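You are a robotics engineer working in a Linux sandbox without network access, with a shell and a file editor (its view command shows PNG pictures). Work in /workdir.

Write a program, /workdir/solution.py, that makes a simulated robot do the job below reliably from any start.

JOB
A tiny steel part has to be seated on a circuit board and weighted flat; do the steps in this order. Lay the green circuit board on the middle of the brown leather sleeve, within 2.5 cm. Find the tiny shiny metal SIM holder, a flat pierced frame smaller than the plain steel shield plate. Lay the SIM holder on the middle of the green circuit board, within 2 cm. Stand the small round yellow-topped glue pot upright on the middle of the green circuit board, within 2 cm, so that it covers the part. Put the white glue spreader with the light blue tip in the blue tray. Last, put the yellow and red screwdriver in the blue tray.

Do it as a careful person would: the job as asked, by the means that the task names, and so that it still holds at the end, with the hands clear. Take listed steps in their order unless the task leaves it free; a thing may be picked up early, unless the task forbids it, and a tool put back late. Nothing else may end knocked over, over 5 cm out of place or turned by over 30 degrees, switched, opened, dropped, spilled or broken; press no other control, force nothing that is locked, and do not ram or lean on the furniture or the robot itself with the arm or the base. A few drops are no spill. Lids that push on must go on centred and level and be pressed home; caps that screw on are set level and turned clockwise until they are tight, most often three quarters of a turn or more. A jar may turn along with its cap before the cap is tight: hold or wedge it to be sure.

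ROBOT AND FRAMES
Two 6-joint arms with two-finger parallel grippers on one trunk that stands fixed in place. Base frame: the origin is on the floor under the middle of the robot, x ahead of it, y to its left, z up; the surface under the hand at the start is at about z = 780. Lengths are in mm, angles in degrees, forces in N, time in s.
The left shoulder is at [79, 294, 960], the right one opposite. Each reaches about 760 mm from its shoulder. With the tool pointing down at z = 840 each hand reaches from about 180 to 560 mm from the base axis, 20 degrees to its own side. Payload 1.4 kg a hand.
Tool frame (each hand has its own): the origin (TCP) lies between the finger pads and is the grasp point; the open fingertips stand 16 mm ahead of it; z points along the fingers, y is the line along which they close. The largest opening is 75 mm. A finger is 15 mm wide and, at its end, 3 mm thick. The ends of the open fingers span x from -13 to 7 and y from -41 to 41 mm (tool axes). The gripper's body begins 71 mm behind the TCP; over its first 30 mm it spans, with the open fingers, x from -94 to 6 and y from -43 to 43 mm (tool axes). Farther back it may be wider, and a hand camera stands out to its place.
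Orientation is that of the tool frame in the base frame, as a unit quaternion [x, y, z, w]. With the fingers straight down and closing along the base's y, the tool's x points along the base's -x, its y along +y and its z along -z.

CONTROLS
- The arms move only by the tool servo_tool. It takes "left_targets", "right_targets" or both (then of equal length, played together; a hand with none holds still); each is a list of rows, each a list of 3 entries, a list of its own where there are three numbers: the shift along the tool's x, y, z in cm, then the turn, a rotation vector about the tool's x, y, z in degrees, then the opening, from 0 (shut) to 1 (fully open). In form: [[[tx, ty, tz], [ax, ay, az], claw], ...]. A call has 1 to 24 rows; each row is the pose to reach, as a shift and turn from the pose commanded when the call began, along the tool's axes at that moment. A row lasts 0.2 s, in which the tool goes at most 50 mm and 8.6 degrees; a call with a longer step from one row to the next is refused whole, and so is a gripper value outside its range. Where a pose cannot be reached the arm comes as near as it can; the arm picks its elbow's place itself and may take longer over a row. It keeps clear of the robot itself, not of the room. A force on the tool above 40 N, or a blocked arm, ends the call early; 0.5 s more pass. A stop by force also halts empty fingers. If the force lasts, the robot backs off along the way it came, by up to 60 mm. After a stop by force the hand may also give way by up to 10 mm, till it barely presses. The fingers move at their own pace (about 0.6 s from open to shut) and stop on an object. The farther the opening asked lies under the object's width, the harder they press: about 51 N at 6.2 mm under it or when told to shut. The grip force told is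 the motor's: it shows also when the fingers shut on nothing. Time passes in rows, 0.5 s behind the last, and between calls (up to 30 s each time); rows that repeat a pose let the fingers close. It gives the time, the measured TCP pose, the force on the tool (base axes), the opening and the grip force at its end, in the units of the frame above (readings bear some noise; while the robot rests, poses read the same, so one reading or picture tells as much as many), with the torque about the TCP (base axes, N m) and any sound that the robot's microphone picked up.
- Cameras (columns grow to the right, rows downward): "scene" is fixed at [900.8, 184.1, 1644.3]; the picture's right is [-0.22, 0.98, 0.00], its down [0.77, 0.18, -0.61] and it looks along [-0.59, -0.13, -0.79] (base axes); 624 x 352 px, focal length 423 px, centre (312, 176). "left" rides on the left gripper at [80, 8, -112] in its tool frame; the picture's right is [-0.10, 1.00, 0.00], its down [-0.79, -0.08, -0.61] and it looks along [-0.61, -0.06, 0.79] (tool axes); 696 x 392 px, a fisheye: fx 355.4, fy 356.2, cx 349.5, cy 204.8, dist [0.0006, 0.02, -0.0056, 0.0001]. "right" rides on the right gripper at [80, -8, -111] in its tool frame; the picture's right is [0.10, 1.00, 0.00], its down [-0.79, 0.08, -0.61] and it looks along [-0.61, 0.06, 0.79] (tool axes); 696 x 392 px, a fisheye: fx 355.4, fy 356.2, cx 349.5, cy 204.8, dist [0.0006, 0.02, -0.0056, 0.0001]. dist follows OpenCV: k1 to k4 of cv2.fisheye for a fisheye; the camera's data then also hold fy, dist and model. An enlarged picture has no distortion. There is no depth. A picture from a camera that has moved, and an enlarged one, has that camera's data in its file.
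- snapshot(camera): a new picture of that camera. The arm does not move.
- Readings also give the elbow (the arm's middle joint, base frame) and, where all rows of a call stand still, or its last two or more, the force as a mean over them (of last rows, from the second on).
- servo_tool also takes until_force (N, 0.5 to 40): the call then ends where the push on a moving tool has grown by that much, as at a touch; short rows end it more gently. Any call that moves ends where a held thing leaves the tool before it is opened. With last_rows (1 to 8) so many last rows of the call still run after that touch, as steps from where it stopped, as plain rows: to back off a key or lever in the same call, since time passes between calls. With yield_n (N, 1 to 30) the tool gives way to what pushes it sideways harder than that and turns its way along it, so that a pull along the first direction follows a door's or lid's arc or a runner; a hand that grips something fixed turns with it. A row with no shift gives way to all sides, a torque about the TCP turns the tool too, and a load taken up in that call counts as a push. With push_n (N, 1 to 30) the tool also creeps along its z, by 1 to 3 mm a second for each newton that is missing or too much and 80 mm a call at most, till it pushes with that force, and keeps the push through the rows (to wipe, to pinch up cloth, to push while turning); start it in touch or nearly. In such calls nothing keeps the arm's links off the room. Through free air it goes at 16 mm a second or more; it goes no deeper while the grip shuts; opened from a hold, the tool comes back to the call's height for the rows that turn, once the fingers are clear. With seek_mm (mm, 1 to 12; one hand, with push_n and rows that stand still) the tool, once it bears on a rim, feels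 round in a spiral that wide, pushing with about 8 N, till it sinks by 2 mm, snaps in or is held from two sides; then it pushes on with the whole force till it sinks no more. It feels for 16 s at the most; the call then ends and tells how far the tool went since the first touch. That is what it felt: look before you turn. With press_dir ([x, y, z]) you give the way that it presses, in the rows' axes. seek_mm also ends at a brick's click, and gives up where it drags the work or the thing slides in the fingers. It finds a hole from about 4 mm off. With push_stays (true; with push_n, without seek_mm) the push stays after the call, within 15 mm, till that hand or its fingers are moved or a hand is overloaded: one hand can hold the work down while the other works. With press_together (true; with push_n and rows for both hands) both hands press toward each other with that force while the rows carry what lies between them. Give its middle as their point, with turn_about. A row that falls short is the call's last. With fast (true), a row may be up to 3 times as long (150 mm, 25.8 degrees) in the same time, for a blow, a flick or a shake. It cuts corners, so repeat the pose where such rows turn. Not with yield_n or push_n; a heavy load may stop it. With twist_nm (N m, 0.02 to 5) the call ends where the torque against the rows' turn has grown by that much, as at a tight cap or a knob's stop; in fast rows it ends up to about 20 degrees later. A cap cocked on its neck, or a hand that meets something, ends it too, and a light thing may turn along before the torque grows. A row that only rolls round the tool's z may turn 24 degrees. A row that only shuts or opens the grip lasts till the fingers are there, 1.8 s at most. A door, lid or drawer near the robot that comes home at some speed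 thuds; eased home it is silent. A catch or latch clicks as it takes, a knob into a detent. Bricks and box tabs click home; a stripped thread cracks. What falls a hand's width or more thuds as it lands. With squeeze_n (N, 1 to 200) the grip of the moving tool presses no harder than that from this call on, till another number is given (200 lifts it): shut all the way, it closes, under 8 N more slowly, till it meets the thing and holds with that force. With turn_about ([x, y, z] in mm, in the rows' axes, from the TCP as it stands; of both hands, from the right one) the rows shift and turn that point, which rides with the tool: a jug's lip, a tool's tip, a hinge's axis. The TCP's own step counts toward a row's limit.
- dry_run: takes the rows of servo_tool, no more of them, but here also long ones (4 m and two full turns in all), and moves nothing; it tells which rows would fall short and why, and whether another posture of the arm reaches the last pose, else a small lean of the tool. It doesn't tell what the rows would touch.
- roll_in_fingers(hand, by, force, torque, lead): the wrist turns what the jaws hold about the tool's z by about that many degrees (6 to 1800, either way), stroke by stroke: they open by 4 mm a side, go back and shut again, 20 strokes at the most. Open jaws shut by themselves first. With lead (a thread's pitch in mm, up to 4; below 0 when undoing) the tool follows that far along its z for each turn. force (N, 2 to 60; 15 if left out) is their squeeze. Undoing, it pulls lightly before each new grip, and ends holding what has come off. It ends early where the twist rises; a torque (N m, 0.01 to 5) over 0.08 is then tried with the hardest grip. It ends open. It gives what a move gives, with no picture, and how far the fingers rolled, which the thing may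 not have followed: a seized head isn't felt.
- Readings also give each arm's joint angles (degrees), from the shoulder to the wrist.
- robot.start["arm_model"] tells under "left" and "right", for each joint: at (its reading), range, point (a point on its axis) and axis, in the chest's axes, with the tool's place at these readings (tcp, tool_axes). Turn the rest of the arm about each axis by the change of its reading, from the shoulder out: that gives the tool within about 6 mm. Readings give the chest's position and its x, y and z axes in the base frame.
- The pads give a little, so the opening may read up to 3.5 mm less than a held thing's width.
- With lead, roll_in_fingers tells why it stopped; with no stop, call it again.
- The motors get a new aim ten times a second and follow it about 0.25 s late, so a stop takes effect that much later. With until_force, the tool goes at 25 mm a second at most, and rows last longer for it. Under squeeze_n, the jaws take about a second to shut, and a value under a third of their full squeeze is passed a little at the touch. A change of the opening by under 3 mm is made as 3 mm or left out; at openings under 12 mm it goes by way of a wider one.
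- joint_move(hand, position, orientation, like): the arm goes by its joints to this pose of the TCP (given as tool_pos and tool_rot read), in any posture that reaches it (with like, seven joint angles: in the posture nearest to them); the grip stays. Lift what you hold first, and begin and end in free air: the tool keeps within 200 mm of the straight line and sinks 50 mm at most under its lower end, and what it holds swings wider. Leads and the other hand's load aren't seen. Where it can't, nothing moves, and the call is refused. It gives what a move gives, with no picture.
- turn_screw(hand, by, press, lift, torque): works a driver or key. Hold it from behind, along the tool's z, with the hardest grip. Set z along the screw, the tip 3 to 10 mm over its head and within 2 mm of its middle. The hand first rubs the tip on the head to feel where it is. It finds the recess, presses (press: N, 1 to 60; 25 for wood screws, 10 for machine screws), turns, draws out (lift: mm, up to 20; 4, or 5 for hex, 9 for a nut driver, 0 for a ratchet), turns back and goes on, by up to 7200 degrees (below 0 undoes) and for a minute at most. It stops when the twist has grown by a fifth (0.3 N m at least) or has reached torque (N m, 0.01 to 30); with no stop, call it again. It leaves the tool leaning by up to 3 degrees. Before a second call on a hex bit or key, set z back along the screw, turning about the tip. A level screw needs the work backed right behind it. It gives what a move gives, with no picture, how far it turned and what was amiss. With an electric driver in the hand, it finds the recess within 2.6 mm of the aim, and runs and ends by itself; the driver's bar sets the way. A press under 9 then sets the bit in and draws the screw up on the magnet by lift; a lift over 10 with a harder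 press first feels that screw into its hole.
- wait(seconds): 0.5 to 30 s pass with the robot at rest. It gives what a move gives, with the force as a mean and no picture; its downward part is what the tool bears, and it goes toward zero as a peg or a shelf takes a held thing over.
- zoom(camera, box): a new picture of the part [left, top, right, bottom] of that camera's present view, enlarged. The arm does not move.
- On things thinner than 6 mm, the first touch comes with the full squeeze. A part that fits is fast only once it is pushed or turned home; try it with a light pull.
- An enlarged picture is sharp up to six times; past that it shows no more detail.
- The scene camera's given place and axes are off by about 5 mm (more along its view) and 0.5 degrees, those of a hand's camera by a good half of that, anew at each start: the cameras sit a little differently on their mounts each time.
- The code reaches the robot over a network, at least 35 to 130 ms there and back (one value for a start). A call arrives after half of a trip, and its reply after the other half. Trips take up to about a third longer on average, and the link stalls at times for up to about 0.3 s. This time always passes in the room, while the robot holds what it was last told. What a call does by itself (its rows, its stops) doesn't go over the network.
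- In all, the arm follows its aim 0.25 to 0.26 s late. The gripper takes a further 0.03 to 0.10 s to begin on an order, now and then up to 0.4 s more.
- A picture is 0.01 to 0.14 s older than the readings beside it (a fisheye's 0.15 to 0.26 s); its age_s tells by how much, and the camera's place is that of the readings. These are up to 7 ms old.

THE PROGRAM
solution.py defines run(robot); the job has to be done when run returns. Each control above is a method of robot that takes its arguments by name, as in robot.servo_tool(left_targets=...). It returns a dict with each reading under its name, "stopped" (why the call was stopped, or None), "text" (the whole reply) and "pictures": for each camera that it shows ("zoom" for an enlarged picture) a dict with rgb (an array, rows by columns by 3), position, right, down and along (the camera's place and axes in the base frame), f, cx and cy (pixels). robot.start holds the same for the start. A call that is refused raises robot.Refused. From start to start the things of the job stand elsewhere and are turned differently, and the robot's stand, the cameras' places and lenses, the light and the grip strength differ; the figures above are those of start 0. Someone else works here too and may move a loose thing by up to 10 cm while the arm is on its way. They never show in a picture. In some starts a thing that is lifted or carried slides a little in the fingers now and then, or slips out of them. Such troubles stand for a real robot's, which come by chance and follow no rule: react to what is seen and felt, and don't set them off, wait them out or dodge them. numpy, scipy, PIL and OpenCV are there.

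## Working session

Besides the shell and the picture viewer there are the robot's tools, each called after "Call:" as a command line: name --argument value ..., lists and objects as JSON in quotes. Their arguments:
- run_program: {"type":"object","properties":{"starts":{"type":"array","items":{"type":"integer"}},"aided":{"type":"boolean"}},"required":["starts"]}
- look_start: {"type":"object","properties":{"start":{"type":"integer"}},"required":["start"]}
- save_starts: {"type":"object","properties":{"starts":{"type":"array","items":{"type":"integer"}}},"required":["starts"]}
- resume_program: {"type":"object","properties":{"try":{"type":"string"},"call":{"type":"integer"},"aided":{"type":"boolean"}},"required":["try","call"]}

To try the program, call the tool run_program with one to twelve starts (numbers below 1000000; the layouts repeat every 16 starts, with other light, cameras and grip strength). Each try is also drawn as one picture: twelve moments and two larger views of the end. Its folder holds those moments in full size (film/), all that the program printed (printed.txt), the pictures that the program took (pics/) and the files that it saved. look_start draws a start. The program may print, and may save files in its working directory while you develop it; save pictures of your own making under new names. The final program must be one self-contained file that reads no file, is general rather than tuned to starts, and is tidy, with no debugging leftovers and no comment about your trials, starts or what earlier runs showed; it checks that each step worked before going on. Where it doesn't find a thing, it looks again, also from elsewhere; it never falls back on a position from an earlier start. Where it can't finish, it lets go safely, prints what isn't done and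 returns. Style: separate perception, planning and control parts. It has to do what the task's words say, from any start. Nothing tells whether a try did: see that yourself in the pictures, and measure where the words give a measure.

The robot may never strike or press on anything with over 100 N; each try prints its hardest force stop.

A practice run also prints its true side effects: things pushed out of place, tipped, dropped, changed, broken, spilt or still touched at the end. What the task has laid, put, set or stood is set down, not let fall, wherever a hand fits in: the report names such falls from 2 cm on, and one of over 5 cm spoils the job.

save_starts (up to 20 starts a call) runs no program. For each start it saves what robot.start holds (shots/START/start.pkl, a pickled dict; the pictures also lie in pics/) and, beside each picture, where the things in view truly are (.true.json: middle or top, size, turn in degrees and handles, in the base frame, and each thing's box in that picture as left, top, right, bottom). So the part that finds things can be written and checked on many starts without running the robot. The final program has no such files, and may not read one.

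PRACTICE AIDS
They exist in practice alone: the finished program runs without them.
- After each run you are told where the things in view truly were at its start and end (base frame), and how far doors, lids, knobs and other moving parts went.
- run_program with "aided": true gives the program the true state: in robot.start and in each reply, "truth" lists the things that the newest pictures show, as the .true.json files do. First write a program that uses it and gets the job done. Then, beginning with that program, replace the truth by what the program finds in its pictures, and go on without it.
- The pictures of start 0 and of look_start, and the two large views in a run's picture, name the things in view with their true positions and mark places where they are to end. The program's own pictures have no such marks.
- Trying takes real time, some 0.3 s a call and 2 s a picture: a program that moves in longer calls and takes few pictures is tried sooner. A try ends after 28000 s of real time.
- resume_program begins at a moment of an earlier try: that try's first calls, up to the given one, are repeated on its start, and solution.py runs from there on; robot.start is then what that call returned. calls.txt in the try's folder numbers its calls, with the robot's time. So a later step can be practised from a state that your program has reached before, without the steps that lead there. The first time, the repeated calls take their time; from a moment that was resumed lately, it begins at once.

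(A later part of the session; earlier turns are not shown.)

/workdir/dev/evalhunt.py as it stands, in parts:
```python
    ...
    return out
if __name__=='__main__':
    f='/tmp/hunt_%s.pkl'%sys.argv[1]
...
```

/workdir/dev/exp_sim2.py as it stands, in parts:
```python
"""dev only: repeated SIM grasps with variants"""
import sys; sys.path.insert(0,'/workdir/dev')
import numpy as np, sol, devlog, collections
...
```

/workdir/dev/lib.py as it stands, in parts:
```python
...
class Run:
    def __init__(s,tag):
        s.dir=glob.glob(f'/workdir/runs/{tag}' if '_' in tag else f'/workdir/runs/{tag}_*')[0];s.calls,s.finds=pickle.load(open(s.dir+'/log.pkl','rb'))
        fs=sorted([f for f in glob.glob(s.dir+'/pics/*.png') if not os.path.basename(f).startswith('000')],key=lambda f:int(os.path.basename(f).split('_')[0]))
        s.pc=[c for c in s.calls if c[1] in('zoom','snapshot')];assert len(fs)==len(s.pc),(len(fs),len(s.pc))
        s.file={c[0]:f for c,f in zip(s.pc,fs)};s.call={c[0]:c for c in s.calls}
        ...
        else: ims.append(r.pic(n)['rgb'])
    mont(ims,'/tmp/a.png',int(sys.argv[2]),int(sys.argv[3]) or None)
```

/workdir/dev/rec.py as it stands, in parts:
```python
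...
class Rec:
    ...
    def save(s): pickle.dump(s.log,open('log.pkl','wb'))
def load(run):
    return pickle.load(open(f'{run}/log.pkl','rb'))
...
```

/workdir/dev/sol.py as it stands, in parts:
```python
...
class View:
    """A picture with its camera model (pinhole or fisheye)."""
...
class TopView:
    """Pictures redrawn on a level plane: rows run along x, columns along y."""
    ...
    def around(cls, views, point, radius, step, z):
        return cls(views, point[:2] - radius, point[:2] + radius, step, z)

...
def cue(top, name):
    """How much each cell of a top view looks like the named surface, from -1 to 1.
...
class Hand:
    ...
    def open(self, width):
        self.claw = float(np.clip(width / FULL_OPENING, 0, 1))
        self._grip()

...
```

Call:
run_program --starts '[1016,1017,1018,1019,1020,1021,1022,1023]'

```text
start 1016: the program ran to its end; ended at 448 s after 448 calls; force stops 0; side effects: none; picture: runs/024_start1016/film.png
truly, at the start (base frame, mm): green circuit board middle [498.0, 355.0, 781.0], turned 104.0 degrees; brown leather phone sleeve middle [363.0, 122.0, 782.0], turned 0.0 degrees; sim holder middle [449.0, -27.0, 781.0], turned -56.0 degrees; screen glue pot middle [314.0, 228.0, 786.0], turned 70.0 degrees; glue spreader middle [443.0, 19.0, 786.0], turned -3.0 degrees; parts tray top [420.0, -270.0, 783.0], turned 0.0 degrees; yellow and red screwdriver middle [688.0, 7.0, 808.0], turned -75.0 degrees; black circuit board middle [420.0, -200.0, 785.0], turned 5.0 degrees; parts tray middle [420.0, -270.0, 800.0], turned 0.0 degrees; spare phone battery middle [420.0, -320.0, 786.0], turned 2.0 degrees; heating plate dial middle [586.0, 373.0, 811.0], turned to 0.0 degrees (shut 0.0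, open 270.0); mobile phone middle [597.0, -126.0, 784.0], turned 2.0 degrees; spare phone battery middle [600.0, -244.0, 782.0], turned -88.0 degrees; white corner bracket middle [595.0, 63.0, 781.0], turned -90.0 degrees
truly, at the end (base frame, mm): green circuit board middle [363.0, 122.0, 786.0], turned 180.0 degrees; brown leather phone sleeve middle [363.0, 122.0, 782.0], turned 0.0 degrees; screen glue pot middle [364.0, 122.0, 796.0], turned -95.0 degrees; glue spreader middle [476.0, -242.0, 790.0], turned 88.0 degrees; parts tray top [420.0, -270.0, 783.0], turned 0.0 degrees; yellow and red screwdriver middle [355.0, -293.0, 794.0], turned 90.0 degrees; spare phone battery middle [420.0, -320.0, 786.0], turned 2.0 degrees; parts tray middle [420.0, -270.0, 800.0], turned 0.0 degrees; black circuit board middle [420.0, -200.0, 785.0], turned 5.0 degrees; charger start key middle [573.0, -363.0, 797.0], slid to -0.0 (shut 0.0, open 2.0); heating plate dial middle [586.0, 373.0, 811.0], turned to 0.0 degrees (shut 0.0, open 270.0)
truly, parts that move: heating plate dial turns from 0 (shut) to 270 (open) degrees: 0 at the start, 0 to 0 on the way, 0 at the end; charger start key slides from 0 (shut) to 2 (open) mm: -0 at the start, -0 to -0 on the way, -0 at the end; cell tester slider slides from 0 (shut) to 4 (open) mm: -0 at the start, -0 to -0 on the way, -0 at the end; tweezers upper leg turns from 0 (shut) to 3 (open) degrees: -0 at the start, -0 to -0 on the way, -0 at the end; remote back key slides from 0 (shut) to 1 (open) mm: -0 at the start, -0 to -0 on the way, -0 at the end; remote exit key slides from 0 (shut) to 1 (open) mm: -0 at the start, -0 to -0 on the way, -0 at the end; remote number zero key slides from 0 (shut) to 1 (open) mm: -0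 at the start, -0 to -0 on the way, -0 at the end; remote last key slides from 0 (shut) to 1 (open) mm: -0 at the start, -0 to -0 on the way, -0 at the end
done: lay the circuit board on the sleeve
done: lay the SIM holder on the circuit board
done: stand the glue pot on the SIM holder
done: put the glue spreader in the tray
done: put the screwdriver in the tray

start 1017: the program ran to its end; ended at 390 s after 419 calls; force stops 0; side effects: none; picture: runs/024_start1017/film.png
truly, at the start (base frame, mm): green circuit board middle [444.0, 444.0, 781.0], turned -35.0 degrees; brown leather phone sleeve middle [415.0, 142.0, 782.0], turned 61.0 degrees; sim holder middle [298.0, 66.0, 781.0], turned 170.0 degrees; screen glue pot middle [453.0, 287.0, 786.0], turned -103.0 degrees; glue spreader middle [337.0, -53.0, 786.0], turned 88.0 degrees; parts tray top [370.0, -270.0, 783.0], turned 0.0 degrees; yellow and red screwdriver middle [638.0, 7.0, 808.0], turned -75.0 degrees; black circuit board middle [370.0, -200.0, 785.0], turned 5.0 degrees; cell tester middle [555.0, 265.0, 794.0], turned -90.0 degrees; heating plate dial middle [536.0, 373.0, 811.0], turned to 0.0 degrees (shut 0.0, open 270.0); cell tester slider middle [573.0, 293.0, 807.0], slid to -0.0 (shut 0.0, open 4.0); parts tray middle [370.0, -270.0, 800.0], turned 0.0 degrees; white corner bracket middle [545.0, 64.0, 781.0], turned -90.0 degrees; spare phone battery middle [370.0, -320.0, 786.0], turned 2.0 degrees; phone battery middle [596.0, 126.0, 786.0], turned -125.0 degrees; triple-a cell middle [628.0, 265.0, 789.0], turned -90.0 degrees
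truly, at the end (base frame, mm): green circuit board middle [416.0, 143.0, 786.0], turned 62.0 degrees; brown leather phone sleeve middle [415.0, 142.0, 782.0], turned 61.0 degrees; screen glue pot middle [417.0, 144.0, 796.0], turned 48.0 degrees; glue spreader middle [427.0, -261.0, 790.0], turned 89.0 degrees; parts tray top [375.0, -270.0, 783.0], turned 0.0 degrees; yellow and red screwdriver middle [312.0, -271.0, 794.0], turned 88.0 degrees; spare phone battery middle [373.0, -320.0, 786.0], turned 2.0 degrees; parts tray middle [375.0, -270.0, 800.0], turned 0.0 degrees; black circuit board middle [374.0, -200.0, 785.0], turned 5.0 degrees; charger start key middle [523.0, -363.0, 797.0], slid to -0.0 (shut 0.0, open 2.0); heating plate dial middle [536.0, 373.0, 811.0], turned to 0.0 degrees (shut 0.0, open 270.0); cell tester slider middle [573.0, 293.0, 807.0], slid to -0.0 (shut 0.0, open 4.0); cell tester middle [555.0, 265.0, 794.0], turned -90.0 degrees; battery charger middle [585.0, -335.0, 799.0], turned -90.0 degrees; spare phone battery middle [550.0, -244.0, 782.0], turned -88.0 degrees; heating plate middle [610.0, 435.0, 815.0], turned -90.0 degrees
truly, parts that move: heating plate dial turns from 0 (shut) to 270 (open) degrees: 0 at the start, 0 to 0 on the way, 0 at the end; cell tester slider slides from 0 (shut) to 4 (open) mm: -0 at the start, -0 to -0 on the way, -0 at the end; charger start key slides from 0 (shut) to 2 (open) mm: -0 at the start, -0 to -0 on the way, -0 at the end; tweezers upper leg turns from 0 (shut) to 3 (open) degrees: -0 at the start, -0 to -0 on the way, -0 at the end; remote list key slides from 0 (shut) to 1 (open) mm: -0 at the start, -0 to -0 on the way, -0 at the end; remote number seven key slides from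 0 (shut) to 1 (open) mm: -0 at the start, -0 to -0 on the way, -0 at the end; remote number zero key slides from 0 (shut) to 1 (open) mm: -0 at the start, -0 to -0 on the way, -0 at the end; remote last key slides from 0 (shut) to 1 (open) mm: -0 at the start, -0 to -0 on the way, -0 at the end
done: lay the circuit board on the sleeve
done: lay the SIM holder on the circuit board
done: stand the glue pot on the SIM holder
done: put the glue spreader in the tray
done: put the screwdriver in the tray

start 1018: the program ran to its end; ended at 588 s after 592 calls; force stops 0; side effects: none; picture: runs/024_start1018/film.png
truly, at the start (base frame, mm): green circuit board middle [459.0, 314.0, 781.0], turned -34.0 degrees; brown leather phone sleeve middle [389.0, 86.0, 782.0], turned -173.0 degrees; sim holder middle [365.0, -84.0, 781.0], turned 123.0 degrees; screen glue pot middle [358.0, 213.0, 786.0], turned 166.0 degrees; glue spreader middle [403.0, -35.0, 786.0], turned -4.0 degrees; parts tray top [370.0, -320.0, 783.0], turned 0.0 degrees; yellow and red screwdriver middle [638.0, -43.0, 808.0], turned -75.0 degrees; black circuit board middle [370.0, -250.0, 785.0], turned 5.0 degrees; parts tray middle [370.0, -320.0, 800.0], turned 0.0 degrees; spare phone battery middle [370.0, -370.0, 786.0], turned 2.0 degrees; mobile phone middle [547.0, -176.0, 784.0], turned 2.0 degrees; white corner bracket middle [545.0, 14.0, 781.0], turned -90.0 degrees; spare phone battery middle [550.0, -294.0, 782.0], turned -88.0 degrees; heating plate dial middle [536.0, 323.0, 811.0], turned to 0.0 degrees (shut 0.0, open 270.0); charger start key middle [523.0, -413.0, 797.0], slid to -0.0 (shut 0.0, open 2.0); ultrasonic bath start key middle [570.0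, 652.0, 815.0], slid to -0.0 (shut 0.0, open 2.0)
truly, at the end (base frame, mm): green circuit board middle [392.0, 90.0, 786.0], turned 6.0 degrees; brown leather phone sleeve middle [393.0, 85.0, 782.0], turned -174.0 degrees; screen glue pot middle [390.0, 88.0, 796.0], turned 35.0 degrees; glue spreader middle [311.0, -270.0, 790.0], turned -91.0 degrees; parts tray top [370.0, -320.0, 783.0], turned 0.0 degrees; yellow and red screwdriver middle [436.0, -358.0, 794.0], turned 92.0 degrees; spare phone battery middle [370.0, -370.0, 786.0], turned 2.0 degrees; parts tray middle [370.0, -320.0, 800.0], turned 0.0 degrees; black circuit board middle [370.0, -250.0, 785.0], turned 5.0 degrees; charger start key middle [523.0, -413.0, 797.0], slid to -0.0 (shut 0.0, open 2.0); spare phone battery middle [550.0, -294.0, 782.0], turned -88.0 degrees; battery charger middle [585.0, -385.0, 799.0], turned -90.0 degrees; heating plate middle [610.0, 385.0, 815.0], turned -90.0 degrees; cell tester middle [555.0, 215.0, 794.0], turned -90.0 degrees; mobile phone middle [547.0, -176.0, 784.0], turned 2.0 degrees
truly, parts that move: heating plate dial turns from 0 (shut) to 270 (open) degrees: 0 at the start, 0 to 0 on the way, 0 at the end; charger start key slides from 0 (shut) to 2 (open) mm: -0 at the start, -0 to -0 on the way, -0 at the end; ultrasonic bath start key slides from 0 (shut) to 2 (open) mm: -0 at the start, -0 to -0 on the way, -0 at the end; tweezers upper leg turns from 0 (shut) to 3 (open) degrees: -0 at the start, -0 to -0 on the way, -0 at the end; cell tester slider slides from 0 (shut) to 4 (open) mm: -0 at the start, -0 to -0 on the way, -0 at the end; remote list key slides from 0 (shut) to 1 (open) mm: -0 at the start, -0 to -0 on the way,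 -0 at the end; remote number seven key slides from 0 (shut) to 1 (open) mm: -0 at the start, -0 to -0 on the way, -0 at the end; remote number zero key slides from 0 (shut) to 1 (open) mm: -0 at the start, -0 to -0 on the way, -0 at the end
done: lay the circuit board on the sleeve
setback: stopped in row 4 (left hand): the held thing left the tool; the commanded pose is now the measured one
setback: the SIM holder has been moved
setback: stopped in row 11 (left hand): the held thing left the tool; the commanded pose is now the measured one
setback: the SIM holder is not held: the fingers are 0 mm apart
done: lay the SIM holder on the circuit board
done: stand the glue pot on the SIM holder
done: put the glue spreader in the tray
done: put the screwdriver in the tray

start 1019: the program ran to its end; ended at 424 s after 430 calls; force stops 0; side effects: none; picture: runs/024_start1019/film.png
truly, at the start (base frame, mm): green circuit board middle [406.0, 300.0, 781.0], turned 176.0 degrees; brown leather phone sleeve middle [499.0, 127.0, 782.0], turned -82.0 degrees; sim holder middle [518.0, 11.0, 781.0], turned 90.0 degrees; screen glue pot middle [359.0, 243.0, 786.0], turned -2.0 degrees; glue spreader middle [318.0, -37.0, 786.0], turned 108.0 degrees; parts tray top [420.0, -270.0, 783.0], turned 0.0 degrees; yellow and red screwdriver middle [688.0, 7.0, 808.0], turned -75.0 degrees; black circuit board middle [420.0, -200.0, 785.0], turned 5.0 degrees; parts tray middle [420.0, -270.0, 800.0], turned 0.0 degrees; spare phone battery middle [420.0, -320.0, 786.0], turned 2.0 degrees; white corner bracket middle [595.0, 63.0, 781.0], turned -90.0 degrees; cell tester middle [605.0, 265.0, 794.0], turned -90.0 degrees; remote list key middle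 [623.0, 2.0, 797.0], slid to -0.0 (shut 0.0, open 1.0); phone battery middle [646.0, 126.0, 786.0], turned -125.0 degrees; remote number zero key middle [625.0, -14.0, 797.0], slid to -0.0 (shut 0.0, open 1.0); mobile phone middle [597.0, -126.0, 784.0], turned 2.0 degrees
truly, at the end (base frame, mm): green circuit board middle [498.0, 128.0, 786.0], turned 82.0 degrees; brown leather phone sleeve middle [499.0, 127.0, 782.0], turned -82.0 degrees; screen glue pot middle [496.0, 129.0, 796.0], turned 4.0 degrees; glue spreader middle [360.0, -265.0, 790.0], turned 89.0 degrees; parts tray top [419.0, -270.0, 783.0], turned 0.0 degrees; yellow and red screwdriver middle [486.0, -304.0, 794.0], turned 90.0 degrees; spare phone battery middle [419.0, -320.0, 786.0], turned 2.0 degrees; parts tray middle [419.0, -270.0, 800.0], turned 0.0 degrees; black circuit board middle [418.0, -200.0, 785.0], turned 5.0 degrees; charger start key middle [573.0, -363.0, 797.0], slid to -0.0 (shut 0.0, open 2.0); heating plate dial middle [586.0, 373.0, 811.0], turned to 0.0 degrees (shut 0.0, open 270.0)
truly, parts that move: remote list key slides from 0 (shut) to 1 (open) mm: -0 at the start, -0 to -0 on the way, -0 at the end; remote number zero key slides from 0 (shut) to 1 (open) mm: -0 at the start, -0 to -0 on the way, -0 at the end; heating plate dial turns from 0 (shut) to 270 (open) degrees: 0 at the start, 0 to 0 on the way, 0 at the end; remote last key slides from 0 (shut) to 1 (open) mm: -0 at the start, -0 to -0 on the way, -0 at the end; charger start key slides from 0 (shut) to 2 (open) mm: -0 at the start, -0 to -0 on the way, -0 at the end; remote number seven key slides from 0 (shut) to 1 (open) mm: -0 at the start, -0 to -0 on the way, -0 at the end; remote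 number four key slides from 0 (shut) to 1 (open) mm: -0 at the start, -0 to -0 on the way, -0 at the end; remote number eight key slides from 0 (shut) to 1 (open) mm: -0 at the start, -0 to -0 on the way, -0 at the end
done: lay the circuit board on the sleeve
done: lay the SIM holder on the circuit board
done: stand the glue pot on the SIM holder
done: put the glue spreader in the tray
done: put the screwdriver in the tray

start 1020: the program ran to its end; ended at 434 s after 421 calls; force stops 0; side effects: none; picture: runs/024_start1020/film.png
truly, at the start (base frame, mm): green circuit board middle [467.0, 414.0, 781.0], turned 134.0 degrees; brown leather phone sleeve middle [507.0, 184.0, 782.0], turned 37.0 degrees; sim holder middle [532.0, 90.0, 781.0], turned -2.0 degrees; screen glue pot middle [406.0, 407.0, 786.0], turned -14.0 degrees; glue spreader middle [448.0, 6.0, 786.0], turned 68.0 degrees; parts tray top [470.0, -220.0, 783.0], turned 0.0 degrees; yellow and red screwdriver middle [738.0, 57.0, 808.0], turned -75.0 degrees; black circuit board middle [470.0, -150.0, 785.0], turned 5.0 degrees; parts tray middle [470.0, -220.0, 800.0], turned 0.0 degrees; spare phone battery middle [470.0, -270.0, 786.0], turned 2.0 degrees; white corner bracket middle [645.0, 114.0, 781.0], turned -90.0 degrees; mobile phone middle [647.0, -76.0, 784.0], turned 2.0 degrees; cell tester middle [655.0, 315.0, 794.0], turned -90.0 degrees; phone battery middle [695.0, 176.0, 786.0], turned -125.0 degrees; remote number eight key middle [686.0, 38.0, 797.0], slid to -0.0 (shut 0.0, open 1.0); spare phone battery middle [650.0, -194.0, 782.0], turned -88.0 degrees
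truly, at the end (base frame, mm): green circuit board middle [510.0, 185.0, 786.0], turned -144.0 degrees; brown leather phone sleeve middle [507.0, 184.0, 782.0], turned 37.0 degrees; screen glue pot middle [510.0, 185.0, 796.0], turned -127.0 degrees; glue spreader middle [417.0, -181.0, 790.0], turned 90.0 degrees; parts tray top [470.0, -220.0, 783.0], turned 0.0 degrees; yellow and red screwdriver middle [528.0, -259.0, 794.0], turned 88.0 degrees; spare phone battery middle [470.0, -270.0, 786.0], turned 2.0 degrees; parts tray middle [470.0, -220.0, 800.0], turned 0.0 degrees; black circuit board middle [469.0, -150.0, 785.0], turned 5.0 degrees; charger start key middle [623.0, -313.0, 797.0], slid to -0.0 (shut 0.0, open 2.0)
truly, parts that move: remote number eight key slides from 0 (shut) to 1 (open) mm: -0 at the start, -0 to -0 on the way, -0 at the end; heating plate dial turns from 0 (shut) to 270 (open) degrees: 0 at the start, 0 to 0 on the way, 0 at the end; charger start key slides from 0 (shut) to 2 (open) mm: -0 at the start, -0 to -0 on the way, -0 at the end; cell tester slider slides from 0 (shut) to 4 (open) mm: -0 at the start, -0 to -0 on the way, -0 at the end; tweezers upper leg turns from 0 (shut) to 3 (open) degrees: -0 at the start, -0 to -0 on the way, -0 at the end; remote list key slides from 0 (shut) to 1 (open) mm: -0 at the start, -0 to -0 on the way, -0 at the end; remote number seven key slides from 0 (shut) to 1 (open) mm: -0 at the start, -0 to -0 on the way, -0 at the end; remote number zero key slides from 0 (shut) to 1 (open) mm: -0 at the start, -0 to -0 on the way, -0 at the end
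done: lay the circuit board on the sleeve
done: lay the SIM holder on the circuit board
done: stand the glue pot on the SIM holder
done: put the glue spreader in the tray
done: put the screwdriver in the tray

start 1021: the program ran to its end; ended at 495 s after 486 calls; force stops 0; side effects: none; picture: runs/024_start1021/film.png
truly, at the start (base frame, mm): green circuit board middle [518.0, 293.0, 781.0], turned -120.0 degrees; brown leather phone sleeve middle [367.0, 117.0, 782.0], turned -165.0 degrees; sim holder middle [520.0, 118.0, 781.0], turned -6.0 degrees; screen glue pot middle [336.0, 243.0, 786.0], turned 65.0 degrees; glue spreader middle [327.0, -15.0, 786.0], turned 80.0 degrees; parts tray top [420.0, -270.0, 783.0], turned 0.0 degrees; yellow and red screwdriver middle [688.0, 7.0, 808.0], turned -75.0 degrees; black circuit board middle [420.0, -200.0, 785.0], turned 5.0 degrees; parts tray middle [420.0, -270.0, 800.0], turned 0.0 degrees; spare phone battery middle [420.0, -320.0, 786.0], turned 2.0 degrees; mobile phone middle [597.0, -126.0, 784.0], turned 2.0 degrees; white corner bracket middle [595.0, 63.0, 781.0], turned -90.0 degrees; heating plate dial middle [586.0, 373.0, 811.0], turned to 0.0 degrees (shut 0.0, open 270.0); spare phone battery middle [600.0, -244.0, 782.0], turned -88.0 degrees
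truly, at the end (base frame, mm): green circuit board middle [364.0, 124.0, 786.0], turned 15.0 degrees; brown leather phone sleeve middle [366.0, 118.0, 782.0], turned -165.0 degrees; screen glue pot middle [366.0, 119.0, 796.0], turned -67.0 degrees; glue spreader middle [365.0, -261.0, 790.0], turned 92.0 degrees; parts tray top [425.0, -270.0, 783.0], turned 0.0 degrees; yellow and red screwdriver middle [491.0, -305.0, 794.0], turned 93.0 degrees; spare phone battery middle [423.0, -320.0, 786.0], turned 2.0 degrees; parts tray middle [425.0, -270.0, 800.0], turned 0.0 degrees; black circuit board middle [423.0, -200.0, 785.0], turned 5.0 degrees; charger start key middle [573.0, -363.0, 797.0], slid to -0.0 (shut 0.0, open 2.0); heating plate dial middle [586.0, 373.0, 811.0], turned to 0.0 degrees (shut 0.0, open 270.0)
truly, parts that move: heating plate dial turns from 0 (shut) to 270 (open) degrees: 0 at the start, 0 to 0 on the way, 0 at the end; charger start key slides from 0 (shut) to 2 (open) mm: -0 at the start, -0 to -0 on the way, -0 at the end; cell tester slider slides from 0 (shut) to 4 (open) mm: -0 at the start, -0 to -0 on the way, -0 at the end; remote list key slides from 0 (shut) to 1 (open) mm: -0 at the start, -0 to -0 on the way, -0 at the end; remote number seven key slides from 0 (shut) to 1 (open) mm: -0 at the start, -0 to -0 on the way, -0 at the end; remote number zero key slides from 0 (shut) to 1 (open) mm: -0 at the start, -0 to -0 on the way, -0 at the end; remote number eight key slides from 0 (shut) to 1 (open) mm: -0 at the start, -0 to -0 on the way, -0 at the end; remote last key slides from 0 (shut) to 1 (open) mm: -0 at the start, -0 to -0 on the way, -0 at the end
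done: lay the circuit board on the sleeve
setback: stopped in row 18 (left hand): the held thing left the tool; the commanded pose is now the measured one
done: lay the SIM holder on the circuit board
done: stand the glue pot on the SIM holder
done: put the glue spreader in the tray
done: put the screwdriver in the tray

start 1022: the program ran to its end; ended at 397 s after 423 calls; force stops 0; side effects: none; picture: runs/024_start1022/film.png
truly, at the start (base frame, mm): green circuit board middle [549.0, 370.0, 781.0], turned -92.0 degrees; brown leather phone sleeve middle [474.0, 38.0, 782.0], turned -35.0 degrees; sim holder middle [468.0, -76.0, 781.0], turned 26.0 degrees; screen glue pot middle [350.0, 305.0, 786.0], turned -87.0 degrees; glue spreader middle [332.0, -40.0, 786.0], turned -47.0 degrees; parts tray top [420.0, -320.0, 783.0], turned 0.0 degrees; yellow and red screwdriver middle [688.0, -43.0, 808.0], turned -75.0 degrees; black circuit board middle [420.0, -250.0, 785.0], turned 5.0 degrees; parts tray middle [420.0, -320.0, 800.0], turned 0.0 degrees; spare phone battery middle [420.0, -370.0, 786.0], turned 2.0 degrees; mobile phone middle [597.0, -176.0, 784.0], turned 2.0 degrees; white corner bracket middle [595.0, 13.0, 781.0], turned -90.0 degrees; spare phone battery middle [600.0, -294.0, 782.0], turned -88.0 degrees; heating plate dial middle [586.0, 323.0, 811.0], turned to 0.0 degrees (shut 0.0, open 270.0); tweezers upper leg middle [669.0, 0.0, 784.0], turned to -0.0 degrees (shut 0.0, open 3.0); charger start key middle [573.0, -413.0, 797.0], slid to -0.0 (shut 0.0, open 2.0)
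truly, at the end (base frame, mm): green circuit board middle [474.0, 44.0, 786.0], turned 160.0 degrees; brown leather phone sleeve middle [474.0, 38.0, 782.0], turned -35.0 degrees; screen glue pot middle [474.0, 46.0, 796.0], turned 149.0 degrees; glue spreader middle [365.0, -272.0, 790.0], turned -88.0 degrees; parts tray top [419.0, -320.0, 783.0], turned 0.0 degrees; yellow and red screwdriver middle [484.0, -351.0, 794.0], turned 90.0 degrees; spare phone battery middle [419.0, -370.0, 786.0], turned 2.0 degrees; parts tray middle [419.0, -320.0, 800.0], turned 0.0 degrees; black circuit board middle [419.0, -250.0, 785.0], turned 5.0 degrees; charger start key middle [573.0, -413.0, 797.0], slid to -0.0 (shut 0.0, open 2.0); heating plate dial middle [586.0, 323.0, 811.0], turned to 0.0 degrees (shut 0.0, open 270.0); spare phone battery middle [600.0, -294.0, 782.0], turned -88.0 degrees
truly, parts that move: heating plate dial turns from 0 (shut) to 270 (open) degrees: 0 at the start, 0 to 0 on the way, 0 at the end; tweezers upper leg turns from 0 (shut) to 3 (open) degrees: -0 at the start, -0 to -0 on the way, -0 at the end; charger start key slides from 0 (shut) to 2 (open) mm: -0 at the start, -0 to -0 on the way, -0 at the end; cell tester slider slides from 0 (shut) to 4 (open) mm: -0 at the start, -0 to -0 on the way, -0 at the end; remote list key slides from 0 (shut) to 1 (open) mm: -0 at the start, -0 to -0 on the way, -0 at the end; remote number seven key slides from 0 (shut) to 1 (open) mm: -0 at the start, -0 to -0 on the way, -0 at the end; remote volume down key slides from 0 (shut) to 1 (open) mm: -0 at the start, -0 to -0 on the way, -0 at the end; remote number zero key slides from 0 (shut) to 1 (open) mm: -0 at the start, -0 to -0 on the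 way, -0 at the end
done: lay the circuit board on the sleeve
done: lay the SIM holder on the circuit board
done: stand the glue pot on the SIM holder
done: put the glue spreader in the tray
done: put the screwdriver in the tray

start 1023: the program ran to its end; ended at 395 s after 413 calls; force stops 0; side effects: none; picture: runs/024_start1023/film.png
truly, at the start (base frame, mm): green circuit board middle [440.0, 307.0, 781.0], turned 86.0 degrees; brown leather phone sleeve middle [299.0, 243.0, 782.0], turned 177.0 degrees; sim holder middle [487.0, 90.0, 781.0], turned -32.0 degrees; screen glue pot middle [288.0, 351.0, 786.0], turned 76.0 degrees; glue spreader middle [266.0, 33.0, 786.0], turned 51.0 degrees; parts tray top [370.0, -270.0, 783.0], turned 0.0 degrees; yellow and red screwdriver middle [638.0, 7.0, 808.0], turned -75.0 degrees; black circuit board middle [370.0, -200.0, 785.0], turned 5.0 degrees; parts tray middle [370.0, -270.0, 800.0], turned 0.0 degrees; spare phone battery middle [370.0, -320.0, 786.0], turned 2.0 degrees; mobile phone middle [547.0, -126.0, 784.0], turned 2.0 degrees; white corner bracket middle [545.0, 64.0, 781.0], turned -90.0 degrees; spare phone battery middle [550.0, -244.0, 782.0], turned -88.0 degrees; heating plate dial middle [536.0, 373.0, 811.0], turned to 0.0 degrees (shut 0.0, open 270.0); tweezers upper leg middle [619.0, 50.0, 784.0], turned to -0.0 degrees (shut 0.0, open 3.0); curved tweezers middle [617.0, 55.0, 781.0], turned 158.0 degrees
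truly, at the end (base frame, mm): green circuit board middle [299.0, 243.0, 786.0], turned 176.0 degrees; brown leather phone sleeve middle [299.0, 243.0, 782.0], turned 177.0 degrees; screen glue pot middle [300.0, 243.0, 796.0], turned -32.0 degrees; glue spreader middle [312.0, -257.0, 790.0], turned 89.0 degrees; parts tray top [367.0, -269.0, 783.0], turned 0.0 degrees; yellow and red screwdriver middle [433.0, -300.0, 794.0], turned 92.0 degrees; spare phone battery middle [368.0, -319.0, 786.0], turned 2.0 degrees; parts tray middle [367.0, -269.0, 800.0], turned 0.0 degrees; black circuit board middle [367.0, -199.0, 785.0], turned 5.0 degrees; charger start key middle [523.0, -363.0, 797.0], slid to -0.0 (shut 0.0, open 2.0); heating plate dial middle [536.0, 373.0, 811.0], turned to 0.0 degrees (shut 0.0, open 270.0); battery charger middle [585.0, -335.0, 799.0], turned -90.0 degrees; cell tester slider middle [573.0, 293.0, 807.0], slid to -0.0 (shut 0.0, open 4.0); spare phone battery middle [550.0, -244.0, 782.0], turned -88.0 degrees; cell tester middle [555.0, 265.0, 794.0], turned -90.0 degrees; heating plate middle [610.0, 435.0, 815.0], turned -90.0 degrees
truly, parts that move: heating plate dial turns from 0 (shut) to 270 (open) degrees: 0 at the start, 0 to 0 on the way, 0 at the end; tweezers upper leg turns from 0 (shut) to 3 (open) degrees: -0 at the start, -0 to -0 on the way, -0 at the end; cell tester slider slides from 0 (shut) to 4 (open) mm: -0 at the start, -0 to -0 on the way, -0 at the end; charger start key slides from 0 (shut) to 2 (open) mm: -0 at the start, -0 to -0 on the way, -0 at the end; remote channel down key slides from 0 (shut) to 1 (open) mm: -0 at the start, -0 to -0 on the way, -0 at the end; remote back key slides from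 0 (shut) to 1 (open) mm: -0 at the start, -0 to -0 on the way, -0 at the end; remote list key slides from 0 (shut) to 1 (open) mm: -0 at the start, -0 to -0 on the way, -0 at the end; remote number seven key slides from 0 (shut) to 1 (open) mm: -0 at the start, -0 to -0 on the way, -0 at the end
done: lay the circuit board on the sleeve
done: lay the SIM holder on the circuit board
done: stand the glue pot on the SIM holder
done: put the glue spreader in the tray
done: put the screwdriver in the tray
```

```bash
cd /workdir
ls runs/024_start1018/pics | head -8; cat runs/024_start1018/pics/000_left.json | head -c 600; echo; cat > dev/checkpile.py <<'E'
"""Scene-camera crops of the pile at each survey of a run (top views), from saved pictures."""
import sys,glob,json,re,numpy as np,cv2
sys.path.insert(0,'/workdir/dev')
import sol
from PIL import Image
def surveys(d):
    out=[];cur=None
    for f in sorted(glob.glob(d+'/pics/*.png'),key=lambda f:int(f.split('/')[-1].split('_')[0])):
        kind=f.split('_')[-1][:-4]
        if kind=='scene': cur=[];out.append(cur);continue
        if kind!='zoom': cur=None;continue
        if cur is not None:
            j=json.load(open(f[:-4]+'.json'));j['rgb']=np.array(Image.open(f).convert('RGB'))
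            if j['rgb'].shape[0]==352: cur.append(sol.View(j))
    return [s for s in out if len(s)>5]
if __name__=='__main__':
    rows=[]
    for a in sys.argv[1:]:
        d,x,y=a.split(':');d=glob.glob(f'/workdir/runs/*_start{d}')[-1];p=np.array([float(x),float(y),787.])
        S=surveys(d);ims=[]
        T=[sol.TopView.around(s,p,48,0.5,787.) for s in S]
        yellow=[(sol.cue(t,'yellow')>0).mean()>0.04 for t in T]
        k=yellow.index(True)
        for t in (T[k-1],T[-1]):
            im=np.ascontiguousarray(np.clip(t.rgb,0,255).astype(np.uint8));ims.append(im)
        cv2.putText(ims[0],d[-4:],(2,14),0,0.5,(255,255,0),1)
        rows.append(np.hstack(ims))
    while len(rows)%4: rows.append(rows[0]*0)
    Image.fromarray(np.vstack([np.hstack(rows[i:i+4]) for i in range(0,len(rows),4)])).save('/tmp/a.png')
E
python dev/checkpile.py 1008:433:129 1009:385:215 1010:456:110 1011:445:179 1012:464:186 1013:436:221 1014:479:147 1015:352:296 1016:363:122 1017:416:143 1018:392:90 1019:498:128 1020:510:185 1021:364:124 1022:474:44 1023:299:243
```

```text
000_left.json
000_left.png
000_right.json
000_right.png
000_scene.json
000_scene.png
002_zoom.json
002_zoom.png
{"position": [177.4, 478.4, 1086.2], "right": [0.0943, 0.9955, 0.0119], "down": [0.7875, -0.0818, 0.6108], "along": [0.6089, -0.0482, -0.7917], "f": 355.4, "cx": 349.5, "cy": 204.8, "fy": 356.2, "dist": [0.0006, 0.02, -0.0056, 0.0001], "model": "fisheye", "age_s": 0.237}Traceback (most recent call last):
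  File "/workdir/dev/checkpile.py", line 23, in <module>
    k=yellow.index(True)
ValueError: True is not in list
```

View /tmp/a.png

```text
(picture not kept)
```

```bash
cd /workdir; python - <<'E'
s=open('/workdir/dev/checkpile.py').read()
s=s.replace("        yellow=[(sol.cue(t,'yellow')>0).mean()>0.04 for t in T]\n        k=yellow.index(True)\n",
"        diff=[np.abs(t.rgb-T[-1].rgb)[66:126,66:126].mean() for t in T];print(d,np.round(diff))\n        k=next(i for i,v in enumerate(diff) if v<0.3*max(diff) and max(diff[i:])<0.3*max(diff))\n")
open('/workdir/dev/checkpile.py','w').write(s)
E
rm /tmp/a.png; python dev/checkpile.py 1008:433:129 1009:385:215 1010:456:110 1011:445:179 1012:464:186 1013:436:221 1014:479:147 1015:352:296 1016:363:122 1017:416:143 1018:392:90 1019:498:128 1020:510:185 1021:364:124 1022:474:44 1023:299:243 2>&1 | cut -c14- | tail -18
```

```text
/023_start1008 [95. 70. 64.  1.  1.  0.]
/023_start1009 [77. 77. 62. 57. 57.  1.  1.  0.]
/023_start1010 [75. 52. 52.  1.  1.  0.]
/023_start1011 [145.  78.  76.   1.   1.   0.]
/023_start1012 [72. 75. 70. 70.  2.  2.  2.  0.]
/023_start1013 [ 55.  87.  87. 103. 103. 103.   2.   2.   0.]
/023_start1014 [121.  78.  82.   1.   1.   0.]
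/023_start1015 [55. 65. 65. 64.  1.  1.  0.]
/024_start1016 [121.  76.  79.   2.   2.   0.]
/024_start1017 [50. 62. 63.  1.  1.  0.]
/024_start1018 [59. 45. 45. 45. 45. 43. 42.  1.  1.  0.]
/024_start1019 [119.  73.  76.   1.   1.   0.]
/024_start1020 [34. 76. 66.  2.  2.  0.]
/024_start1021 [17. 44. 44. 55.  2.  2.  0.]
/024_start1022 [97. 64. 68.  1.  1.  0.]
/024_start1023 [82. 52. 52.  1.  1.  0.]
```

View /tmp/a.png

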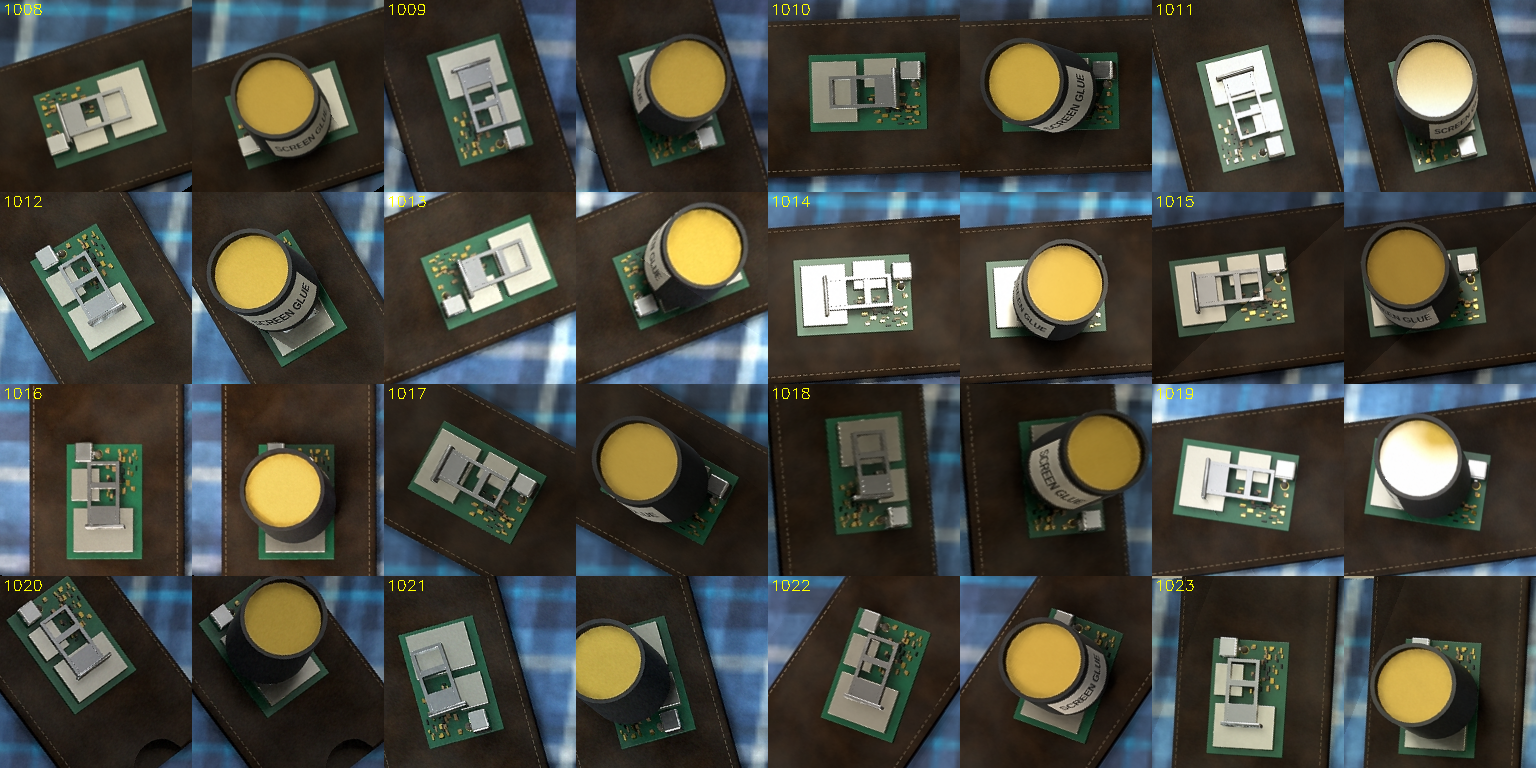

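```bash
cd /workdir; cmp solution.py dev/sol.py && echo same
```

```text
same
```

Call:
run_program --starts '[52003,73211,90412,31117,64030,88005,27418,45609,19300,77702,58807,36016]'

```text
start 52003: the program ran to its end; ended at 478 s after 487 calls; force stops 0; side effects: none; picture: runs/025_start52003/film.png
truly, at the start (base frame, mm): green circuit board middle [441.0, 351.0, 781.0], turned -77.0 degrees; brown leather phone sleeve middle [443.0, 179.0, 782.0], turned -166.0 degrees; sim holder middle [493.0, -30.0, 781.0], turned -179.0 degrees; screen glue pot middle [328.0, 278.0, 786.0], turned 121.0 degrees; glue spreader middle [354.0, -41.0, 786.0], turned -80.0 degrees; parts tray top [420.0, -270.0, 783.0], turned 0.0 degrees; yellow and red screwdriver middle [688.0, 7.0, 808.0], turned -75.0 degrees; black circuit board middle [420.0, -200.0, 785.0], turned 5.0 degrees; parts tray middle [420.0, -270.0, 800.0], turned 0.0 degrees; spare phone battery middle [420.0, -320.0, 786.0], turned 2.0 degrees; mobile phone middle [597.0, -126.0, 784.0], turned 2.0 degrees; cell tester middle [605.0, 265.0, 794.0], turned -90.0 degrees; heating plate dial middle [586.0, 373.0, 811.0], turned to 0.0 degrees (shut 0.0, open 270.0); cell tester slider middle [623.0, 294.0, 807.0], slid to -0.0 (shut 0.0, open 4.0); spare phone battery middle [600.0, -244.0, 782.0], turned -88.0 degrees; white corner bracket middle [595.0, 64.0, 781.0], turned -90.0 degrees
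truly, at the end (base frame, mm): green circuit board middle [445.0, 178.0, 786.0], turned 13.0 degrees; brown leather phone sleeve middle [443.0, 179.0, 782.0], turned -166.0 degrees; screen glue pot middle [443.0, 177.0, 796.0], turned 135.0 degrees; glue spreader middle [361.0, -270.0, 790.0], turned -90.0 degrees; parts tray top [420.0, -270.0, 783.0], turned 0.0 degrees; yellow and red screwdriver middle [486.0, -305.0, 794.0], turned 92.0 degrees; spare phone battery middle [420.0, -320.0, 786.0], turned 2.0 degrees; parts tray middle [420.0, -270.0, 800.0], turned 0.0 degrees; black circuit board middle [420.0, -200.0, 785.0], turned 5.0 degrees; charger start key middle [573.0, -363.0, 797.0], slid to -0.0 (shut 0.0, open 2.0); heating plate dial middle [586.0, 373.0, 811.0], turned to 0.0 degrees (shut 0.0, open 270.0)
truly, parts that move: heating plate dial turns from 0 (shut) to 270 (open) degrees: 0 at the start, 0 to 0 on the way, 0 at the end; cell tester slider slides from 0 (shut) to 4 (open) mm: -0 at the start, -0 to -0 on the way, -0 at the end; remote number three key slides from 0 (shut) to 1 (open) mm: -0 at the start, -0 to -0 on the way, -0 at the end; remote number two key slides from 0 (shut) to 1 (open) mm: -0 at the start, -0 to -0 on the way, -0 at the end; remote number one key slides from 0 (shut) to 1 (open) mm: -0 at the start, -0 to -0 on the way, -0 at the end; charger start key slides from 0 (shut) to 2 (open) mm: -0 at the start, -0 to -0 on the way, -0 at the end; remote list key slides from 0 (shut) to 1 (open) mm: -0 at the start, -0 to -0 on the way, -0 at the end; remote number zero key slides from 0 (shut) to 1 (open) mm: -0 at the start, -0 to -0 on the way, -0 at the end
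done: lay the circuit board on the sleeve
setback: stopped in row 4 (left hand): the held thing left the tool; the commanded pose is now the measured one
done: lay the SIM holder on the circuit board
done: stand the glue pot on the SIM holder
done: put the glue spreader in the tray
done: put the screwdriver in the tray

start 73211: the program ran to its end; ended at 493 s after 476 calls; force stops 0; side effects: none; picture: runs/025_start73211/film.png
truly, at the start (base frame, mm): green circuit board middle [406.0, 300.0, 781.0], turned 176.0 degrees; brown leather phone sleeve middle [499.0, 127.0, 782.0], turned -82.0 degrees; sim holder middle [518.0, 11.0, 781.0], turned 90.0 degrees; screen glue pot middle [359.0, 243.0, 786.0], turned -2.0 degrees; glue spreader middle [318.0, -37.0, 786.0], turned 108.0 degrees; parts tray top [420.0, -270.0, 783.0], turned 0.0 degrees; yellow and red screwdriver middle [688.0, 7.0, 808.0], turned -75.0 degrees; black circuit board middle [420.0, -200.0, 785.0], turned 5.0 degrees; parts tray middle [420.0, -270.0, 800.0], turned 0.0 degrees; spare phone battery middle [420.0, -320.0, 786.0], turned 2.0 degrees; white corner bracket middle [595.0, 63.0, 781.0], turned -90.0 degrees; mobile phone middle [597.0, -126.0, 784.0], turned 2.0 degrees; spare phone battery middle [600.0, -244.0, 782.0], turned -88.0 degrees; cell tester middle [605.0, 265.0, 794.0], turned -90.0 degrees; remote last key middle [627.0, -30.0, 797.0], slid to -0.0 (shut 0.0, open 1.0); remote list key middle [623.0, 2.0, 797.0], slid to -0.0 (shut 0.0, open 1.0)
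truly, at the end (base frame, mm): green circuit board middle [497.0, 123.0, 786.0], turned -113.0 degrees; brown leather phone sleeve middle [499.0, 127.0, 782.0], turned -82.0 degrees; screen glue pot middle [496.0, 121.0, 796.0], turned 20.0 degrees; glue spreader middle [365.0, -262.0, 790.0], turned 92.0 degrees; parts tray top [418.0, -271.0, 783.0], turned 0.0 degrees; yellow and red screwdriver middle [485.0, -304.0, 794.0], turned 91.0 degrees; spare phone battery middle [419.0, -320.0, 786.0], turned 2.0 degrees; parts tray middle [418.0, -271.0, 800.0], turned 0.0 degrees; black circuit board middle [418.0, -200.0, 785.0], turned 5.0 degrees; charger start key middle [573.0, -363.0, 797.0], slid to -0.0 (shut 0.0, open 2.0)
truly, parts that move: remote last key slides from 0 (shut) to 1 (open) mm: -0 at the start, -0 to -0 on the way, -0 at the end; remote list key slides from 0 (shut) to 1 (open) mm: -0 at the start, -0 to -0 on the way, -0 at the end; remote number zero key slides from 0 (shut) to 1 (open) mm: -0 at the start, -0 to -0 on the way, -0 at the end; remote number nine key slides from 0 (shut) to 1 (open) mm: -0 at the start, -0 to -0 on the way, -0 at the end; charger start key slides from 0 (shut) to 2 (open) mm: -0 at the start, -0 to -0 on the way, -0 at the end; heating plate dial turns from 0 (shut) to 270 (open) degrees: 0 at the start, 0 to 0 on the way, 0 at the end; cell tester slider slides from 0 (shut) to 4 (open) mm: -0 at the start, -0 to -0 on the way, -0 at the end; tweezers upper leg turns from 0 (shut) to 3 (open) degrees: -0 at the start, -0 to -0 on the way, -0 at the end
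done: lay the circuit board on the sleeve
setback: the SIM holder is not held: the fingers are 0 mm apart
done: lay the SIM holder on the circuit board
done: stand the glue pot on the SIM holder
done: put the glue spreader in the tray
done: put the screwdriver in the tray

start 90412: the program ran to its end; ended at 464 s after 449 calls; force stops 0; side effects: none; picture: runs/025_start90412/film.png
truly, at the start (base frame, mm): green circuit board middle [467.0, 414.0, 781.0], turned 134.0 degrees; brown leather phone sleeve middle [507.0, 184.0, 782.0], turned 37.0 degrees; sim holder middle [532.0, 90.0, 781.0], turned -2.0 degrees; screen glue pot middle [406.0, 407.0, 786.0], turned -15.0 degrees; glue spreader middle [448.0, 6.0, 786.0], turned 68.0 degrees; parts tray top [470.0, -220.0, 783.0], turned 0.0 degrees; yellow and red screwdriver middle [738.0, 57.0, 808.0], turned -75.0 degrees; black circuit board middle [470.0, -150.0, 785.0], turned 5.0 degrees; parts tray middle [470.0, -220.0, 800.0], turned 0.0 degrees; spare phone battery middle [470.0, -270.0, 786.0], turned 2.0 degrees; mobile phone middle [647.0, -76.0, 784.0], turned 2.0 degrees
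truly, at the end (base frame, mm): green circuit board middle [509.0, 185.0, 786.0], turned -144.0 degrees; brown leather phone sleeve middle [507.0, 184.0, 782.0], turned 37.0 degrees; screen glue pot middle [509.0, 187.0, 796.0], turned -144.0 degrees; glue spreader middle [522.0, -197.0, 790.0], turned 89.0 degrees; parts tray top [471.0, -220.0, 783.0], turned 0.0 degrees; yellow and red screwdriver middle [409.0, -253.0, 794.0], turned 92.0 degrees; spare phone battery middle [470.0, -270.0, 786.0], turned 2.0 degrees; parts tray middle [471.0, -220.0, 800.0], turned 0.0 degrees; black circuit board middle [470.0, -150.0, 785.0], turned 5.0 degrees; charger start key middle [623.0, -313.0, 797.0], slid to -0.0 (shut 0.0, open 2.0)
truly, parts that move: heating plate dial turns from 0 (shut) to 270 (open) degrees: 0 at the start, 0 to 0 on the way, 0 at the end; cell tester slider slides from 0 (shut) to 4 (open) mm: -0 at the start, -0 to -0 on the way, -0 at the end; tweezers upper leg turns from 0 (shut) to 3 (open) degrees: -0 at the start, -0 to -0 on the way, -0 at the end; remote list key slides from 0 (shut) to 1 (open) mm: -0 at the start, -0 to -0 on the way, -0 at the end; remote number seven key slides from 0 (shut) to 1 (open) mm: -0 at the start, -0 to -0 on the way, -0 at the end; remote number zero key slides from 0 (shut) to 1 (open) mm: -0 at the start, -0 to -0 on the way, -0 at the end; remote last key slides from 0 (shut) to 1 (open) mm: -0 at the start, -0 to -0 on the way, -0 at the end; remote number eight key slides from 0 (shut) to 1 (open) mm: -0 at the start, -0 to -0 on the way, -0 at the end
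done: lay the circuit board on the sleeve
done: lay the SIM holder on the circuit board
setback: the glue pot has been moved
done: stand the glue pot on the SIM holder
done: put the glue spreader in the tray
done: put the screwdriver in the tray

start 31117: the program ran to its end; ended at 418 s after 442 calls; force stops 0; side effects: none; picture: runs/025_start31117/film.png
truly, at the start (base frame, mm): green circuit board middle [518.0, 293.0, 781.0], turned -120.0 degrees; brown leather phone sleeve middle [367.0, 117.0, 782.0], turned -165.0 degrees; sim holder middle [520.0, 118.0, 781.0], turned -6.0 degrees; screen glue pot middle [336.0, 243.0, 786.0], turned 65.0 degrees; glue spreader middle [327.0, -15.0, 786.0], turned 80.0 degrees; parts tray top [420.0, -270.0, 783.0], turned 0.0 degrees; yellow and red screwdriver middle [688.0, 7.0, 808.0], turned -75.0 degrees; black circuit board middle [420.0, -200.0, 785.0], turned 5.0 degrees; parts tray middle [420.0, -270.0, 800.0], turned 0.0 degrees; spare phone battery middle [420.0, -320.0, 786.0], turned 2.0 degrees; mobile phone middle [597.0, -126.0, 784.0], turned 2.0 degrees; white corner bracket middle [595.0, 63.0, 781.0], turned -90.0 degrees; heating plate dial middle [586.0, 373.0, 811.0], turned to 0.0 degrees (shut 0.0, open 270.0); spare phone battery middle [600.0, -244.0, 782.0], turned -88.0 degrees
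truly, at the end (base frame, mm): green circuit board middle [366.0, 117.0, 786.0], turned -166.0 degrees; brown leather phone sleeve middle [367.0, 117.0, 782.0], turned -165.0 degrees; screen glue pot middle [369.0, 119.0, 796.0], turned -56.0 degrees; glue spreader middle [479.0, -259.0, 790.0], turned 92.0 degrees; parts tray top [422.0, -270.0, 783.0], turned 0.0 degrees; yellow and red screwdriver middle [355.0, -295.0, 794.0], turned 91.0 degrees; spare phone battery middle [421.0, -320.0, 786.0], turned 2.0 degrees; parts tray middle [422.0, -270.0, 800.0], turned 0.0 degrees; black circuit board middle [421.0, -200.0, 785.0], turned 5.0 degrees; charger start key middle [573.0, -363.0, 797.0], slid to -0.0 (shut 0.0, open 2.0); heating plate dial middle [586.0, 373.0, 811.0], turned to 0.0 degrees (shut 0.0, open 270.0)
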